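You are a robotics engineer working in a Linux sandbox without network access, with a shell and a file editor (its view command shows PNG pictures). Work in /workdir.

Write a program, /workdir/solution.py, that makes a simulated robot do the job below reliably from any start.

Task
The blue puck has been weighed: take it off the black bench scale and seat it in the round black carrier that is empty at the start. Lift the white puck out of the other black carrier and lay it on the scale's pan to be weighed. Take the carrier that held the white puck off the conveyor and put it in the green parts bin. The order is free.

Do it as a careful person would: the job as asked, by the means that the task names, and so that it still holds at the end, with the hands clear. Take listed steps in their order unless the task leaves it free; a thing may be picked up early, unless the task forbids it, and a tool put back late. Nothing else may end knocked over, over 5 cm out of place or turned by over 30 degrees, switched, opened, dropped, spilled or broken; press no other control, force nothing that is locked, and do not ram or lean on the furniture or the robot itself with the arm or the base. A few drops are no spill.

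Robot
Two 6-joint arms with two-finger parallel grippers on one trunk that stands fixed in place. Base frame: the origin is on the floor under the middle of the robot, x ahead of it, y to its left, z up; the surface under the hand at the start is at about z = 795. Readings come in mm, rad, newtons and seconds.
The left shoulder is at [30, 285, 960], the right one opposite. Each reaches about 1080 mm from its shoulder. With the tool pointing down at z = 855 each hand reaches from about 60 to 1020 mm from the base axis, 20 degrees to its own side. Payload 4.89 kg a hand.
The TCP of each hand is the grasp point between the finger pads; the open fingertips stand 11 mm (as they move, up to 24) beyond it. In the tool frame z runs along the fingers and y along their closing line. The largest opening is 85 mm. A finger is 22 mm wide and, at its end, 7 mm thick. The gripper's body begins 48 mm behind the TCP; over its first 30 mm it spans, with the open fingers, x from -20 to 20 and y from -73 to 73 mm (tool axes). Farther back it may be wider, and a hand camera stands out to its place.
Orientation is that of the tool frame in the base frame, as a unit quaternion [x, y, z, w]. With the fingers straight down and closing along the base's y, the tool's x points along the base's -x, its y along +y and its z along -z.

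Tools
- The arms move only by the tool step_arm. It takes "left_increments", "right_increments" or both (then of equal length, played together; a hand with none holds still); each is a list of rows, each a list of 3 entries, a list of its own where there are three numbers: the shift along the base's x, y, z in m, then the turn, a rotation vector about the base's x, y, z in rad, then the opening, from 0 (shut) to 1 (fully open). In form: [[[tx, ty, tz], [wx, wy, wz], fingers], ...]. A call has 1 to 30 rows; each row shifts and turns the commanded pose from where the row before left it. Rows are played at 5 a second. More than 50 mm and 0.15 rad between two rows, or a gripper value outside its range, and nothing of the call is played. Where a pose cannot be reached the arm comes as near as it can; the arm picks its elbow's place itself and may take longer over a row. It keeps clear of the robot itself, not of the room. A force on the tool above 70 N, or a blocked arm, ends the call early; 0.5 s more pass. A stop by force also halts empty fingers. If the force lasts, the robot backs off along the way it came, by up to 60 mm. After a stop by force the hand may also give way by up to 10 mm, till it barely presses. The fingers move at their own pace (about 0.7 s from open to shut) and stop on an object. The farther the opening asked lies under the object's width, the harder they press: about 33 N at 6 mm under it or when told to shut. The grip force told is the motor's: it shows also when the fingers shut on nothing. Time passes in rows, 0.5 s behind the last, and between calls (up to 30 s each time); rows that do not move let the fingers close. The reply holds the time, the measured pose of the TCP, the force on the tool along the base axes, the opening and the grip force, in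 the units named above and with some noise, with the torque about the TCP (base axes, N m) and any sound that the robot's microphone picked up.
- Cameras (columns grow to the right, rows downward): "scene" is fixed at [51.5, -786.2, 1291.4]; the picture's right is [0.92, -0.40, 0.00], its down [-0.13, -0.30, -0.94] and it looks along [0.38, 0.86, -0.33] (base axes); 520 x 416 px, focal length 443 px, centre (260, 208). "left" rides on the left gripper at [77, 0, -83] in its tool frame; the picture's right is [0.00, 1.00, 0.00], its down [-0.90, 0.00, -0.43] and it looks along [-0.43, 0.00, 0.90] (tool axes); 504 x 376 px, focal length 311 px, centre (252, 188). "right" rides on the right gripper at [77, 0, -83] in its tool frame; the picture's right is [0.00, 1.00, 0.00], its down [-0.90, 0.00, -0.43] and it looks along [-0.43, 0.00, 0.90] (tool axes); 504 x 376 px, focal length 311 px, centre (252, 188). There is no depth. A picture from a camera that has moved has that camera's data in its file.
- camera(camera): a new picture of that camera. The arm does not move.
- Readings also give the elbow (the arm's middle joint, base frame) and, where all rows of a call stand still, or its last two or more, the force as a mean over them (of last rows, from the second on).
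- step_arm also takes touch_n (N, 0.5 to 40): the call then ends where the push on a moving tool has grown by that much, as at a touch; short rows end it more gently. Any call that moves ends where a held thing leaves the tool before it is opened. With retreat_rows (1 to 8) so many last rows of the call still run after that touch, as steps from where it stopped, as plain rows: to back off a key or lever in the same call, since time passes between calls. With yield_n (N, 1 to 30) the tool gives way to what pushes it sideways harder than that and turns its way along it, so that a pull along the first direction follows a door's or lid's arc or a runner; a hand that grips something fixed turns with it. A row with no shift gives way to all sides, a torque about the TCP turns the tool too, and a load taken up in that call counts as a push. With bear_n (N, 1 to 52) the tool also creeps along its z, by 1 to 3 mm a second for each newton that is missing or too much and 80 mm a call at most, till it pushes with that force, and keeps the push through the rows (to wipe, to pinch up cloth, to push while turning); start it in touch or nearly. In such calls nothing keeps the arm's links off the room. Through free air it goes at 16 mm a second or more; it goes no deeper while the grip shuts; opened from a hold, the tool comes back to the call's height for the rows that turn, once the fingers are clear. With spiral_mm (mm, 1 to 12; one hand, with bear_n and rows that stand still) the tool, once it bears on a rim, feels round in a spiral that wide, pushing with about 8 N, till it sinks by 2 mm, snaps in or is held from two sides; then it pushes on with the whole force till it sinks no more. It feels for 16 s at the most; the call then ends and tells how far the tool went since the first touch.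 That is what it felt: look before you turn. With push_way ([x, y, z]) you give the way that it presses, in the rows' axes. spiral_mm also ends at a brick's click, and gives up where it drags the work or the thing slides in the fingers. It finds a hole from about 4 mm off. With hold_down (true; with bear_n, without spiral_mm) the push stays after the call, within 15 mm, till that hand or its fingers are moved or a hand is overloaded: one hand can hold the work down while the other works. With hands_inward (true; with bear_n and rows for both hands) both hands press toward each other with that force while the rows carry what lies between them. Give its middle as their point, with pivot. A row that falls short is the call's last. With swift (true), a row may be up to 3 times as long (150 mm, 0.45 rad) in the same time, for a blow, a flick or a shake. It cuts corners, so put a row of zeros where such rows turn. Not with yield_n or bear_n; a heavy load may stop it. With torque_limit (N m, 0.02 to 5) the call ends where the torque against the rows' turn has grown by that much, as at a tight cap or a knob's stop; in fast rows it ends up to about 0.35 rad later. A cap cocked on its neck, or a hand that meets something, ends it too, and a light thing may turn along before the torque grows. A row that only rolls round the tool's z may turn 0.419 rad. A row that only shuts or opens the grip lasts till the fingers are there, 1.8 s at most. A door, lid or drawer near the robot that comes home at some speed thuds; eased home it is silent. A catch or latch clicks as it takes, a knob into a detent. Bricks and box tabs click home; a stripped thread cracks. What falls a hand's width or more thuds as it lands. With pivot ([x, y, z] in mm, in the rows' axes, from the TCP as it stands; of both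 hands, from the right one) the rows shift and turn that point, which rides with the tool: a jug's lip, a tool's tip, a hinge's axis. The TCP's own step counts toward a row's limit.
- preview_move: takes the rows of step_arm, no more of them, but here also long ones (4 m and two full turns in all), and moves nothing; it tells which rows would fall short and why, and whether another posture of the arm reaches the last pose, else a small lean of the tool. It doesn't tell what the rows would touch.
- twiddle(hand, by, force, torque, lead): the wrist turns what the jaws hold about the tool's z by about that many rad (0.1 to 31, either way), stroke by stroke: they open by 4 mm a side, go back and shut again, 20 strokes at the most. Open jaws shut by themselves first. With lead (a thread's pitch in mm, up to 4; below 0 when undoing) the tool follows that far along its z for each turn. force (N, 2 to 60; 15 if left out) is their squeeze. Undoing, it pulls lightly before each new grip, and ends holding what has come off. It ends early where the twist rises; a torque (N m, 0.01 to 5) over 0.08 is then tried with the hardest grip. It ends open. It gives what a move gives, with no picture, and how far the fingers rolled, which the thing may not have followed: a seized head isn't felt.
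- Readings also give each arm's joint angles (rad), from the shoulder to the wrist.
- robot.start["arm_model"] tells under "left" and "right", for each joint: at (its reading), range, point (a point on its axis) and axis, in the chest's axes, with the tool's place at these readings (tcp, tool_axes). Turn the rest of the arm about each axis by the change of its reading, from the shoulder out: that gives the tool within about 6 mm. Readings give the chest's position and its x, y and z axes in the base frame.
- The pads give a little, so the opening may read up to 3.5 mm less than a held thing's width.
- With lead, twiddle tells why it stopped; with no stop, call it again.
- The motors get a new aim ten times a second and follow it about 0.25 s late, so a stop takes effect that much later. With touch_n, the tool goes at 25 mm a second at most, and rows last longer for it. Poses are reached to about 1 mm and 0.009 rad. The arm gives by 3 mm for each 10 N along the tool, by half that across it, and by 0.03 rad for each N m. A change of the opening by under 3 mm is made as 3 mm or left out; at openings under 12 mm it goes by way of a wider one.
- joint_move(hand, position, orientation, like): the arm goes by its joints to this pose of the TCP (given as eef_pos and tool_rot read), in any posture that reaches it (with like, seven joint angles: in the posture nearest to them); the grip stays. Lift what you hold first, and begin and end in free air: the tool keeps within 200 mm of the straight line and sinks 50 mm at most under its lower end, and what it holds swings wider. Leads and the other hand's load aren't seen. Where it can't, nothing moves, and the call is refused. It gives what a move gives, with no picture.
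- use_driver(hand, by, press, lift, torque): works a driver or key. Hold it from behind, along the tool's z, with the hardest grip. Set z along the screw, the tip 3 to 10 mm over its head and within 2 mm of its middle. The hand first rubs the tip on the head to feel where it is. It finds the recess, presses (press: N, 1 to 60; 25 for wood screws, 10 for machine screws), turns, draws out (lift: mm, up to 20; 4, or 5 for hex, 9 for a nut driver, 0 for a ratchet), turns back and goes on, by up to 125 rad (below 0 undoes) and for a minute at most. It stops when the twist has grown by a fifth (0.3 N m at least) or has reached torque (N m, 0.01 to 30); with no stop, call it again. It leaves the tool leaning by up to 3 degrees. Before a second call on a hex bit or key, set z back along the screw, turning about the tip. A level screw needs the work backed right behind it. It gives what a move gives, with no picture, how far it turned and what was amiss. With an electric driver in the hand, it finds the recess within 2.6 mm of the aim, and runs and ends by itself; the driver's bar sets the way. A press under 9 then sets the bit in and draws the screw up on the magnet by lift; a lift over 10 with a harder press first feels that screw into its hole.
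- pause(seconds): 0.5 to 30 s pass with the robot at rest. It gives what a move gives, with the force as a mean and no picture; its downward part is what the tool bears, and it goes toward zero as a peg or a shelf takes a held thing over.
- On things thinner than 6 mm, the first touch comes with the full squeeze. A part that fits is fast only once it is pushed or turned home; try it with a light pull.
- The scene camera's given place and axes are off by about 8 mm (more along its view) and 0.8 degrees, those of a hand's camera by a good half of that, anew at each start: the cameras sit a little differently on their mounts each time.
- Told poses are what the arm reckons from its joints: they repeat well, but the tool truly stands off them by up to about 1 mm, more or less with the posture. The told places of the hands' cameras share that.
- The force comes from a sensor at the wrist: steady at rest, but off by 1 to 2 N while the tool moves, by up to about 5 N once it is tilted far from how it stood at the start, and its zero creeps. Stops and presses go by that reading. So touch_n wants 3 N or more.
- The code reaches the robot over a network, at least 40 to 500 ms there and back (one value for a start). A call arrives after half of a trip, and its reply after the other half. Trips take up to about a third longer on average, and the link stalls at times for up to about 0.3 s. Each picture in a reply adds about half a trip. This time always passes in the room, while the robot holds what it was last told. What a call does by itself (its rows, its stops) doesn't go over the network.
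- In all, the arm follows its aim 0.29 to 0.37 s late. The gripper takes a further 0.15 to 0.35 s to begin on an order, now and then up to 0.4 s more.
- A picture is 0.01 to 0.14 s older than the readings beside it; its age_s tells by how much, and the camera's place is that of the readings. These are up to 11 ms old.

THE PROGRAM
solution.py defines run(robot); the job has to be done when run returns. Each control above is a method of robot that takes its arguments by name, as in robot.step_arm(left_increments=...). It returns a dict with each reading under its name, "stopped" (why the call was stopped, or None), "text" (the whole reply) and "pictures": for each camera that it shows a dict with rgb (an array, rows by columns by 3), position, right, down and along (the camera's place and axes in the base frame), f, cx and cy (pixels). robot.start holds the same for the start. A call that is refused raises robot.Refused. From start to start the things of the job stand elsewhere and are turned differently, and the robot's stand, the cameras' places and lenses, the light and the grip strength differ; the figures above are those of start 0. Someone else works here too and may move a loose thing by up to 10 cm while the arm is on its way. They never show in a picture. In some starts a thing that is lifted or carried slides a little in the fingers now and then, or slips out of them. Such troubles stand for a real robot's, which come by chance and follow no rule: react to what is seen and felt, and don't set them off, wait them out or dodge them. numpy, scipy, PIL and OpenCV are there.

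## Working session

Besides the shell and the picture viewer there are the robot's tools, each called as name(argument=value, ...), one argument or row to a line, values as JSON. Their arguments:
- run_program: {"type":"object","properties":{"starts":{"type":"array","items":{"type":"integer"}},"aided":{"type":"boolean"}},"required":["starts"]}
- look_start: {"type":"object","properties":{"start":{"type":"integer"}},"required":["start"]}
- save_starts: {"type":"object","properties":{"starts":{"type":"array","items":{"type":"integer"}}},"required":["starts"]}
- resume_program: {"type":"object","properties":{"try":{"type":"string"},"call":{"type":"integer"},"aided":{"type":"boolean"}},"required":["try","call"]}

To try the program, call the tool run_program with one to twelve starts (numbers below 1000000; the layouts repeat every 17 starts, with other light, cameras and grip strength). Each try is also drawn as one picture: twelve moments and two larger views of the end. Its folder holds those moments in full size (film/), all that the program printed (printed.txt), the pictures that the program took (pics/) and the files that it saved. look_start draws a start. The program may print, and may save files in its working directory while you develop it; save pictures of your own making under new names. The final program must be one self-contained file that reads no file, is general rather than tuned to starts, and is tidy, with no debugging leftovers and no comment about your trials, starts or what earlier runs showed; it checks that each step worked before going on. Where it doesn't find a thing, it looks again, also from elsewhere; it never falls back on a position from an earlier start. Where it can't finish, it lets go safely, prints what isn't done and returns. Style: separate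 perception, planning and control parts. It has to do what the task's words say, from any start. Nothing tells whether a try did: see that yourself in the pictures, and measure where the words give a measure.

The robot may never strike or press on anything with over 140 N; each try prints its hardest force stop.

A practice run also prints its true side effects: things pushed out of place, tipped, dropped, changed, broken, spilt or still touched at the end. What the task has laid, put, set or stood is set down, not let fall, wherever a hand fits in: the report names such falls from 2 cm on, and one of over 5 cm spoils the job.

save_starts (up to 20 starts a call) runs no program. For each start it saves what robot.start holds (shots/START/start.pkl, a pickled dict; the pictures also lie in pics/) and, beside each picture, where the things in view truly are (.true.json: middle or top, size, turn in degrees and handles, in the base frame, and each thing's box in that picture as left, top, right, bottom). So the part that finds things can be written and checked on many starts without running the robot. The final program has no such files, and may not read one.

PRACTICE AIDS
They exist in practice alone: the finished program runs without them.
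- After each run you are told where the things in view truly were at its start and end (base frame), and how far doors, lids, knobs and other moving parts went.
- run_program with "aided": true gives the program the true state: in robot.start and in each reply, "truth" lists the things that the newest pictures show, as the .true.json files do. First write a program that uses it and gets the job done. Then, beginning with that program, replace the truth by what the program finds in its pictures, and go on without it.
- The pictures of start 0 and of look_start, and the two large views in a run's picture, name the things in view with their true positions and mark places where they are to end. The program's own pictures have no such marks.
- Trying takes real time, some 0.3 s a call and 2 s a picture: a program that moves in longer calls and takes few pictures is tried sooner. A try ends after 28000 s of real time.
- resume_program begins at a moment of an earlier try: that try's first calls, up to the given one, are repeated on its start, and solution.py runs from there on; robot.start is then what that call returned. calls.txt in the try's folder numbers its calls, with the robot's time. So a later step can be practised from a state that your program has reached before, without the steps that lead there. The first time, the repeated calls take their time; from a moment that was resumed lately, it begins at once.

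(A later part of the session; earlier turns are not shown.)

```bash
cd /workdir && wc -l src/* && cat src/0_head.py src/1_perception.py
```

```text
  225 src/0_head.py
  456 src/1_perception.py
  136 src/2_room.py
  355 src/3_planning.py
  165 src/4_control.py
  415 src/5_job.py
 1752 total
"""Seat the blue puck, lay the white puck on the scale, and bin the carrier that held it.

Lengths are in mm and angles in rad, in the robot's base frame unless a name says otherwise.
The parts are: dimensions and geometry, perception, planning, control, and the job itself.
"""
from dataclasses import dataclass, replace
from functools import cached_property, lru_cache
from itertools import combinations, islice, product
from typing import Callable

import cv2
import numpy as np
from scipy.optimize import minimize
from scipy.spatial.transform import Rotation

# ======================================================================================
# Dimensions and geometry
# ======================================================================================

TABLE_Z, BELT_Z = 795.0, 945.0
UP = np.array([0.0, 0.0, 1.0])

RECESS_DEPTH = 5.0                           # of the hollow in a carrier that takes a puck
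SCALE_LENGTH, SCALE_WIDTH, SCALE_HEIGHT = 220.0, 170.0, 18.0
PAN_OFFSET, PAN_HALF_WIDTH = 18.0, 70.0      # the pan's middle lies away from the display
DISPLAY_OFFSET, DISPLAY_SIZE = 86.0, (24.5, 60.5)
BIN_LENGTH, BIN_WIDTH, BIN_HEIGHT = 235.0, 150.0, 125.0
BIN_WALL, BIN_FLOOR, BIN_FRONT_HEIGHT = 7.0, 4.0, 65.0

# The station, as x, y and z ranges from the spot on the table under the carrier's stopping place.
CONVEYOR_PARTS = [((-110, 500), (-900, 900), (97, 150)),     # belts and frame
                  ((-118, 500), (-320, -90), (97, 150)),     # the cross belt's end
                  ((-114, 500), (68, 900), (0, 150)),        # left leg
                  ((-112, 500), (-900, -265), (0, 150)),     # right leg
                  ((-152, 0), (175, 450), (0, 130)),         # motor cover
                  ((-142, 200), (-900, -415), (0, 105)),     # control panel
                  ((50, 500), (-115, -62), (150, 198)),      # guide rail
                  ((115, 500), (-115, 900), (150, 230))]     # fittings behind the belt
TABLE_AREA = ((-530, -160), (-500, 210))     # where a disc lies well within the table's edges
BELT_FRONT, FRAME_FRONT = -80.0, -122.0      # x up to which the belt surely bears, and may overhang

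FULL_OPENING = 85.0
PAD_HALF_WIDTH, PAD_THICKNESS = 11.0, 7.0
ARM_AXIS = (60.0, 420.0)                     # x and sideways distance of the upright axis of each arm
WRIST_BACK, WRIST_INSET = 242.0, 134.0       # the wrist lies behind the TCP, inside the arm's plane
WRIST_LINKS = [((-60, 155), (-55, 55), (-55, 55)), ((45, 155), (55, 205), (-55, 55))]   # with a margin


@dataclass(frozen=True)
class Kind:
    """A sort of round thing, and the picture channel in which it stands out."""
    name: str
    radius: float
    height: float
    channel: str


BLUE_PUCK = Kind("blue puck", 38.0, 19.0, "blueness")
WHITE_PUCK = Kind("white puck", 38.0, 19.0, "brightness")
CARRIER = Kind("carrier", 50.0, 13.0, "darkness")


@dataclass(frozen=True)
class Pose:
    """A frame: its origin, and its axes as the columns of a matrix."""
    origin: np.ndarray
    axes: np.ndarray

    @property
    def yaw(self):
        return bearing(self.axes[:, 0])

    def to_outer(self, points):
        return np.asarray(points) @ self.axes.T + self.origin

    def to_inner(self, points):
        return (np.asarray(points) - self.origin) @ self.axes

    def __matmul__(self, inner):
        return Pose(self.to_outer(inner.origin), self.axes @ inner.axes)

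    def inverse(self):
        return Pose(-self.origin @ self.axes, self.axes.T)

    def shifted(self, shift):
        return Pose(self.origin + shift, self.axes)

    def advanced(self, length):
        return self.shifted(length * self.axes[:, 2])

    def at_height(self, z):
        return self.shifted(UP * (z - self.origin[2]))


@dataclass(frozen=True)
class Disc:
    """A puck or carrier.

    support is the share of its outline that a picture bore out.
    """
    kind: Kind
    centre: np.ndarray
    normal: np.ndarray
    support: float = 0.0

    @property
    def tilt(self):
        return float(np.arccos(min(1.0, abs(self.normal[2]))))

    @property
    def stands(self):
        return self.tilt > np.pi / 4

    @property
    def lowest(self):
        return (self.centre[2] - self.kind.height / 2 * np.cos(self.tilt)
                - self.kind.radius * np.sin(self.tilt))

    @property
    def is_on_table(self):
        return self.lowest < TABLE_Z + 6

    @property
    def top(self):
        return self.centre + self.normal * self.kind.height / 2

    @property
    def corners(self):
        return np.vstack([self.circle(self.kind.radius, side * self.kind.height / 2) for side in (-1, 1)])

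    def distance(self, points):
        axial = (points - self.centre) @ self.normal
        radial = np.linalg.norm(points - self.centre - axial[..., None] * self.normal, axis=-1)
        return outside(np.stack([radial - self.kind.radius, abs(axial) - self.kind.height / 2], -1))

    def is_near(self, other):
        return (np.linalg.norm(self.centre - other.centre) < 8
                and np.linalg.norm(self.normal - other.normal) < 0.1)

    def carried_by(self, pose):
        return replace(self, centre=pose.to_outer(self.centre), normal=pose.axes @ self.normal)

    def circle(self, radius, lift, count=72):
        """Points of a circle about the disc's axis, lift above its middle."""
        angles = np.arange(count) * 2 * np.pi / count
        flat = np.column_stack([radius * np.cos(angles), radius * np.sin(angles),
                                np.full(count, lift)])
        return flat @ turn_between(UP, self.normal).T + self.centre


@dataclass(frozen=True)
class Block:
    """A box, given by its x, y and z ranges in a frame."""
    frame: Pose
    ranges: tuple

    @property
    def corners(self):
        return self.frame.to_outer(box_corners(*self.ranges))

    def distance(self, points):
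        low, high = np.transpose(self.ranges)
        inner = self.frame.to_inner(points)
        return outside(np.maximum(low - inner, inner - high))


def outside(gaps):
    """The distance to a body from the gaps along its axes; below zero inside it."""
    return np.linalg.norm(np.maximum(gaps, 0), axis=-1) + np.minimum(gaps.max(axis=-1), 0)


def turn(vector):
    return Rotation.from_rotvec(vector).as_matrix()


def turn_vector(matrix):
    return Rotation.from_matrix(matrix).as_rotvec()


def turn_between(source, target):
    """The least turn that takes one unit vector to another."""
    axis = np.cross(source, target)
    sine = np.linalg.norm(axis)
    return np.eye(3) if sine < 1e-9 else turn(axis / sine * np.arctan2(sine, source @ target))


def unit(vectors):
    return vectors / np.maximum(np.linalg.norm(vectors, axis=-1, keepdims=True), 1e-9)


def heading(angle):
    return np.array([np.cos(angle), np.sin(angle), 0.0])


def bearing(vector):
    return float(np.arctan2(vector[1], vector[0]))


def flat_distance(a, b):
    return float(np.linalg.norm((a - b)[:2]))


def on_table(x, y, yaw):
    return Pose(np.array([x, y, TABLE_Z]), turn(UP * yaw))


def box_corners(xs, ys, zs):
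    return np.array([[x, y, z] for x in xs for y in ys for z in zs], float)


def box_edges(xs, ys, zs, spacing):
    """Points along a box's edges, at most spacing apart."""
    return np.vstack([np.linspace(a, b, int(np.linalg.norm(b - a) // spacing) + 2)
                      for a, b in combinations(box_corners(xs, ys, zs), 2) if np.sum(a != b) == 1])


def fingertip_reach(opening):
    """How far the fingertips stand beyond the TCP: they swing on 57.5 mm links."""
    return float(np.sqrt(57.5 ** 2 - (opening / 2 - 5.5) ** 2) - 33.0)


def fingertip(side, opening):
    """The middle of a finger's inner tip edge, in the tool frame."""
    return np.array([0.0, side * opening / 2, fingertip_reach(opening)])


# ======================================================================================
# Perception
# ======================================================================================
< truncated lines 283-445 >
...iew.project(bottom)]
    normals = []
    for loop in loops:
        across = unit(np.roll(loop, -1, axis=0) - np.roll(loop, 1, axis=0))[:, ::-1] * [1, -1]
        normals.append(across * np.sign(np.sum(across * (loop - loop.mean(axis=0)))))
    top_bounds = np.sum((loops[0] - loops[1]) * normals[0], axis=1) >= 0
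    pixels = np.vstack(loops)
    return pixels, np.vstack(normals), np.concatenate([top_bounds, ~top_bounds]) & view.shows(pixels)


def match_outline(slopes, points, normals):
    """For each cell, how well the slopes around it fall outward across this outline."""
    size = int(np.abs(points).max()) + 2
    kernel = np.zeros((2 * size + 1, 2 * size + 1, 2), np.float32)
    cells = np.round(points).astype(int) + size
    np.add.at(kernel, (cells[:, 1], cells[:, 0]), -normals / len(points))
    return sum(cv2.filter2D(slopes[..., k], -1, kernel[..., k], borderType=cv2.BORDER_CONSTANT)
               for k in (0, 1))


# ---- The camera's true place on the hand ----------------------------------------------

# Edges of an open finger pad, from the middle of its inner tip edge (tool axes, y outward):
# one end, the other end, and the way in which the picture gets darker.
PAD_EDGES = np.array([
    [(-10.9, 0, -33), (-10.9, 0, -6), (1, 0, 0)],
    [(-6, 0, -0.3), (6, 0, -0.3), (0, 0, -1)],
    [(11, 1.45, -35), (11, 1.45, -6), (0, -1, 0)],
    [(11, 6.6, -35), (11, 6.6, -18), (0, 1, 0)],
    [(11, 2.5, -37.8), (11, 6, -37.8), (0, 0, -1)],
    [(11, 0.5, -3.7), (11, 5, -3.7), (0, 0, -1)],
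    [(8, 0, -37.7), (-8, 0, -37.7), (0, 0, -1)],
    [(7, 2.5, -37.8), (7, 6, -37.8), (-1, 0, 0)]])


def calibrate_mount(view, brightness):
    """The camera's place on the tool at which the open finger pads match their picture."""
    told = view.tool.inverse() @ view.camera
    points = np.linspace(PAD_EDGES[:, 0], PAD_EDGES[:, 1], 10, axis=1)
    points = points + [0, view.opening / 2, fingertip_reach(view.opening)]
    points, darker = (np.concatenate([part, part * [1, -1, 1]]) for part in (points, PAD_EDGES[:, 2:]))

    def mount_at(values):
        return Pose(told.origin + values[:3], turn(values[3:]) @ told.axes)

    def outline(values):
        pixels, beside = (view.project(part, mount_at(values)) for part in (points, points + darker))
        across = unit(pixels[:, -1:] - pixels[:, :1])[..., ::-1] * [1, -1]
        normals = across * np.sign(np.sum(across * (beside - pixels), axis=-1, keepdims=True))
        return pixels.reshape(-1, 2), normals.reshape(-1, 2), view.frames(pixels).ravel()

    slopes = soft_slopes(brightness, blur=2.0)
    shifts = box_corners(*[np.arange(-18, 18.1, 1.5)] * 3)
    pixels = view.project(points.reshape(-1, 3)[::2] - shifts[:, None], told)
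    normals = outline(np.zeros(6))[1][::2]
    scores = -sum(sample(slopes[..., k], pixels) * view.frames(pixels) @ normals[:, k] for k in (0, 1))
    values, _ = fit_edges(brightness, outline, [*shifts[np.argmax(scores)], 0, 0, 0],
                          [5, 5, 5, 0.002, 0.002, 0.002], reach=5)
    return mount_at(values)


# ---- Pucks and carriers ---------------------------------------------------------------

def disc_outline(view, disc, sunk=0.0):
    """The disc's outline, without the lowest part of its wall up to the height sunk."""
    radius, half = disc.kind.radius - 0.2, disc.kind.height / 2 - 0.5
    return prism_outline(view, disc.circle(radius, half), disc.circle(radius, min(sunk - half, half)))


def fit_disc(view, guess, slack, tilt_slack=0.003, height_slack=15.0, sunk=0.0):
    """Fit a disc that lies within about slack of the guess to its outline in the picture.

    A glossy or shaded wall may blend with the ground; then the outline of the top fits better.
    """
    def disc_at(values):
        normal = turn_between(UP, guess.normal) @ turn([*values[3:], 0]) @ UP
        return replace(guess, centre=values[:3], normal=normal)

    def fit(sunk):
        values, support = fit_edges(getattr(view, guess.kind.channel),
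                                    lambda values: disc_outline(view, disc_at(values), sunk),
                                    [*guess.centre, 0, 0], [15, 15, height_slack, tilt_slack, tilt_slack],
                                    slack * view.pixels_per_mm(guess.centre))
        return replace(disc_at(values), support=support)

    whole = fit(sunk)
    if whole.support > 0.93:
        return whole
    top = fit(guess.kind.height)
    return top if top.support > whole.support + 0.06 else whole


def fit_lying(view, guess, slack):
    """Fit a disc as lying level, unless it fits clearly better leaning."""
    level = fit_disc(view, replace(guess, normal=UP), slack)
    if level.support > 0.9 and guess.tilt < 0.02:
        return level
    leaning = fit_disc(view, guess if guess.tilt > 0.02 else level, slack, tilt_slack=0.3)
    return leaning if leaning.support > level.support + 0.12 else level


def fit_on_table(view, guess, slack):
    """Fit a disc that is known to lie flat on the table."""
    centre = view.onto_level(view.project(guess.centre), TABLE_Z + guess.kind.height / 2)
    return fit_disc(view, replace(guess, centre=centre, normal=UP), slack, height_slack=0.1)


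def fit_held(view, expected):
    """The disc between the fingers, which may have slid from where it is expected; or None."""
    best = fit_disc(view, expected, slack=4)
    for sink, sideways in product((5, 10, 0, 15), (0, -6, 6)):
        if best.support > 0.8:
            break
        guess = replace(expected, centre=expected.centre - sink * UP + sideways * view.tool.axes[:, 0])
        best = max(best, fit_disc(view, guess, slack=5, tilt_slack=0.15), key=lambda disc: disc.support)
    return best if best.support > 0.6 else None


def circle_guesses(view, kind, lowest, highest):
    """Places between two heights where a level circle of the kind's size shows, best first."""
    normals = np.array([heading(a)[:2] for a in np.linspace(0, 2 * np.pi, 200, endpoint=False)])
    cell, found = kind.radius / 12, []
    camera_z = view.camera.origin[2]
    z = lowest + kind.height / 2
    while z < min(highest + kind.height, camera_z - 70):
        slopes, places = view.from_above(kind.channel, z, cell)
        score = match_outline(slopes, normals * kind.radius / cell, normals)
        peaks = (score >= cv2.dilate(score, np.ones((9, 9), np.uint8))) & (score > 0.27)
        found += zip(score[peaks], places[peaks])
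        z += 0.05 * (camera_z - z)
    guesses = []
    for _, place in sorted(found, key=lambda item: -item[0]):
        ray = unit(place - view.camera.origin)
        if all(np.linalg.norm(np.cross(other - view.camera.origin, ray)) > 12 for other in guesses):
            guesses.append(place)
    return guesses[:8]


def standing_guesses(view, kind):
    """Discs on their rims on the table whose outlines show in the picture, best first."""
    slopes = soft_slopes(getattr(view, kind.channel), blur=1.5) * (view.hidden == 0)[..., None]
    shifts = box_corners(*[np.arange(-36, 37, 4)] * 2, [0])[:, :2]
    rows, columns = view.hidden.shape
    found = []
    for middle in product(range(56, columns, 66), range(56, rows, 66)):
        centre = view.onto_level(middle, TABLE_Z + kind.radius)
        matches = []
        for yaw in np.radians(np.arange(0, 180, 15)):
            pixels, normals, shown = disc_outline(view, Disc(kind, centre, heading(yaw)))
            scores = -sum(sample(slopes[..., k], pixels + shifts[:, None]) @ (normals[:, k] * shown)
                          for k in (0, 1)) / 72
            matches.append((scores.max(), *(middle + shifts[np.argmax(scores)]), yaw))
        found.append(max(matches))
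    return [Disc(kind, view.onto_level(pixel, TABLE_Z + kind.radius), heading(yaw))
            for score, *pixel, yaw in sorted(found, reverse=True)[:6] if score > 0.3]


def looks_like(view, disc):
    """Whether the disc's upper side has the colour of its kind."""
    radius, half = disc.kind.radius, disc.kind.height / 2
    if disc.kind is CARRIER:
        rim = disc.circle(radius - 4, half)
        around = view.level_at("darkness", disc.circle(radius + 12, -half))
        return view.level_at("darkness", rim) > 0.8 * around and view.level_at("greenness", rim) < 0.15
    face = np.vstack([disc.circle(radius * share, half) for share in (0.2, 0.5, 0.8)])
    if disc.stands:
        face = np.array(sorted(disc.circle(radius, 0), key=lambda point: -point[2])[:18])
    brightness = view.level_at("brightness", face)
    blue = view.level_at("blueness", face) / (brightness + 10)
    if disc.kind is BLUE_PUCK:
        return blue > 0.4
    if disc.stands:
        pixels, normals, shown = disc_outline(view, disc)
        around = sample(view.brightness, pixels + 5 * normals)[shown]
        return abs(blue) < 0.15 and np.mean(brightness > 1.08 * around) > 0.9
    patchy = any(view.level_at("brightness", part) < 0.6 * brightness for part in np.split(face, 36))
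    return abs(blue) < 0.15 and brightness > np.median(view.brightness) and not patchy


def is_convincing(view, disc, least_shown):
    share_shown = disc_outline(view, disc)[2].sum() / 72
    return disc.support > 0.72 and disc.support * share_shown > least_shown and looks_like(view, disc)


def find_discs(view, kind, lowest, highest):
    """All discs of a kind that lie between two heights in the picture, the surest first."""
    discs = []
    for place in circle_guesses(view, kind, lowest, highest):
        disc = fit_lying(view, Disc(kind, place, UP), slack=7)
        margin = 6 + 0.04 * (view.camera.origin[2] - disc.centre[2])
        if is_convincing(view, disc, least_shown=0.45) and lowest - margin < disc.lowest < highest + margin:
            discs.append(disc)
    discs.sort(key=lambda disc: -disc.support)
    return [disc for i, disc in enumerate(discs)
            if all(flat_distance(disc.centre, other.centre) > kind.radius for other in discs[:i])]


def find_standing(view, kind):
    """All discs of a kind that stand on their rims on the table."""
    discs = [fit_disc(view, guess, slack=6, tilt_slack=0.2, height_slack=1.0)
             for guess in standing_guesses(view, kind)]
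    return [disc for disc in discs if disc.stands and abs(disc.lowest - TABLE_Z) < 5
            and is_convincing(view, disc, least_shown=0.6)]


# ---- The scale ------------------------------------------------------------------------

def rectangle(length, width, count):
    """Points along a rectangle's sides, short of its corners, and their outward normals."""
    outward = np.repeat([heading(side * np.pi / 2) for side in range(4)], count, axis=0)
    along = np.cross(UP, outward) * np.tile(np.linspace(-0.8, 0.8, count), 4)[:, None]
    return (outward + along) * [length / 2, width / 2, 0], outward


def find_scale(view):
    """The frame of a dark slab with a pale display near its -x end, or None."""
    rim, rim_normals = rectangle(SCALE_LENGTH - 1.5, SCALE_WIDTH - 1, 24)
    display, display_normals = rectangle(*DISPLAY_SIZE, 12)
    display = display - [DISPLAY_OFFSET, 0, 0]
    cell, matches = 5.0, []
    slopes, places = view.from_above("darkness", TABLE_Z + SCALE_HEIGHT, cell)
    for yaw in np.radians(np.arange(0, 360, 4)):
        axes = turn(UP * yaw)[:2]
        score = match_outline(slopes, np.vstack([rim, display]) @ axes.T / cell,
                              np.vstack([rim_normals, -display_normals]) @ axes.T)
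        matches.append((score.max(), *places.reshape(-1, 3)[np.argmax(score)][:2], yaw))

    def outline(values):
        top = on_table(*values).shifted(UP * SCALE_HEIGHT)
        body = prism_outline(view, top.to_outer(rim - UP), top.to_outer(rim - 11 * UP))
        pixels, normals, shown = prism_outline(view, *[top.to_outer(display)] * 2)
        return [np.concatenate(pair) for pair in zip(body, (pixels, -normals, shown))]

    score, *start = max(matches)
    values, support = fit_edges(view.darkness, outline, start, [8, 8, 0.05],
                                8 * view.pixels_per_mm(on_table(*start).origin))
    top = on_table(*values).shifted(UP * SCALE_HEIGHT)
    pale = view.level_at("brightness", top.to_outer(0.8 * display - [0.2 * DISPLAY_OFFSET, 0, 0]))
    dark = view.level_at("brightness", top.to_outer(0.8 * rim))
    return on_table(*values) if score > 0.5 and support > 0.5 and pale > 1.6 * dark else None


# ---- The bin --------------------------------------------------------------------------

def bin_slabs():
    """The bin's floor and walls as x, y and z ranges in its own frame; x points to the low wall."""
    x, y, top = BIN_LENGTH / 2, BIN_WIDTH / 2, BIN_HEIGHT
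    return [((-x, x), (-y, y), (0, BIN_FLOOR)),
            ((-x, x), (-y, BIN_WALL - y), (0, top)), ((-x, x), (y - BIN_WALL, y), (0, top)),
            ((-x, BIN_WALL - x), (-y, y), (0, top)), ((x - BIN_WALL, x), (-y, y), (0, BIN_FRONT_HEIGHT))]


def find_bin(view, expected=None):
    """The frame in which the bin best covers the picture's large green patch, or None."""
    contours = cv2.findContours((view.greenness > 0.14).astype(np.uint8), cv2.RETR_EXTERNAL,
                                cv2.CHAIN_APPROX_NONE)[0]
    patch = max(contours, key=cv2.contourArea, default=None)
    if patch is None or cv2.contourArea(patch) < 4000:
        return None
    seen = view.hidden == 0
    green = cv2.drawContours(np.zeros_like(view.hidden), [patch], -1, 1, -1).astype(bool) & seen
    corners = np.array([box_corners(*slab) for slab in bin_slabs()])

    def mismatch(values):
        drawn = np.zeros_like(view.hidden)
        for slab in view.project(on_table(*values).to_outer(corners)):
            cv2.fillConvexPoly(drawn, cv2.convexHull((slab * 8).astype(np.int32)), 1, shift=3)
        return np.count_nonzero((drawn.view(bool) & seen) ^ green) / green.sum()

    def settle(start, rounds):
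        simplex = np.vstack([start, start + np.diag([15, 15, 0.12])])
        return minimize(mismatch, start, method="Nelder-Mead",
                        options={"initial_simplex": simplex, "maxfev": rounds})

    if expected is not None and mismatch([*expected.origin[:2], expected.yaw]) < 0.03:
        return expected
    x, y, _ = view.onto_level(patch[:, 0], TABLE_Z + 0.8 * BIN_HEIGHT).mean(axis=0)
    rough = sorted((settle(np.array([x, y, yaw]), 40) for yaw in np.arange(12) * np.pi / 6),
                   key=lambda fit: fit.fun)
    best = min((settle(fit.x, 100) for fit in rough[:3]), key=lambda fit: fit.fun)
    return on_table(*best.x) if best.fun < 0.2 else None


def shows_black_in_bin(view, frame):
    """Whether something black, lying in whatever way, covers part of the bin's floor."""
    xs, ys = (np.arange(15 - size / 2, size / 2 - 15, 2) for size in (BIN_LENGTH, BIN_WIDTH))
    pixels = view.project(frame.to_outer(box_corners(xs, ys, [BIN_FLOOR])))
    brightness, greenness = sample(view.brightness, pixels), sample(view.greenness, pixels)
    return np.mean(view.shows(pixels) & (greenness < 0.07) & (brightness < np.median(brightness))) > 0.03
```

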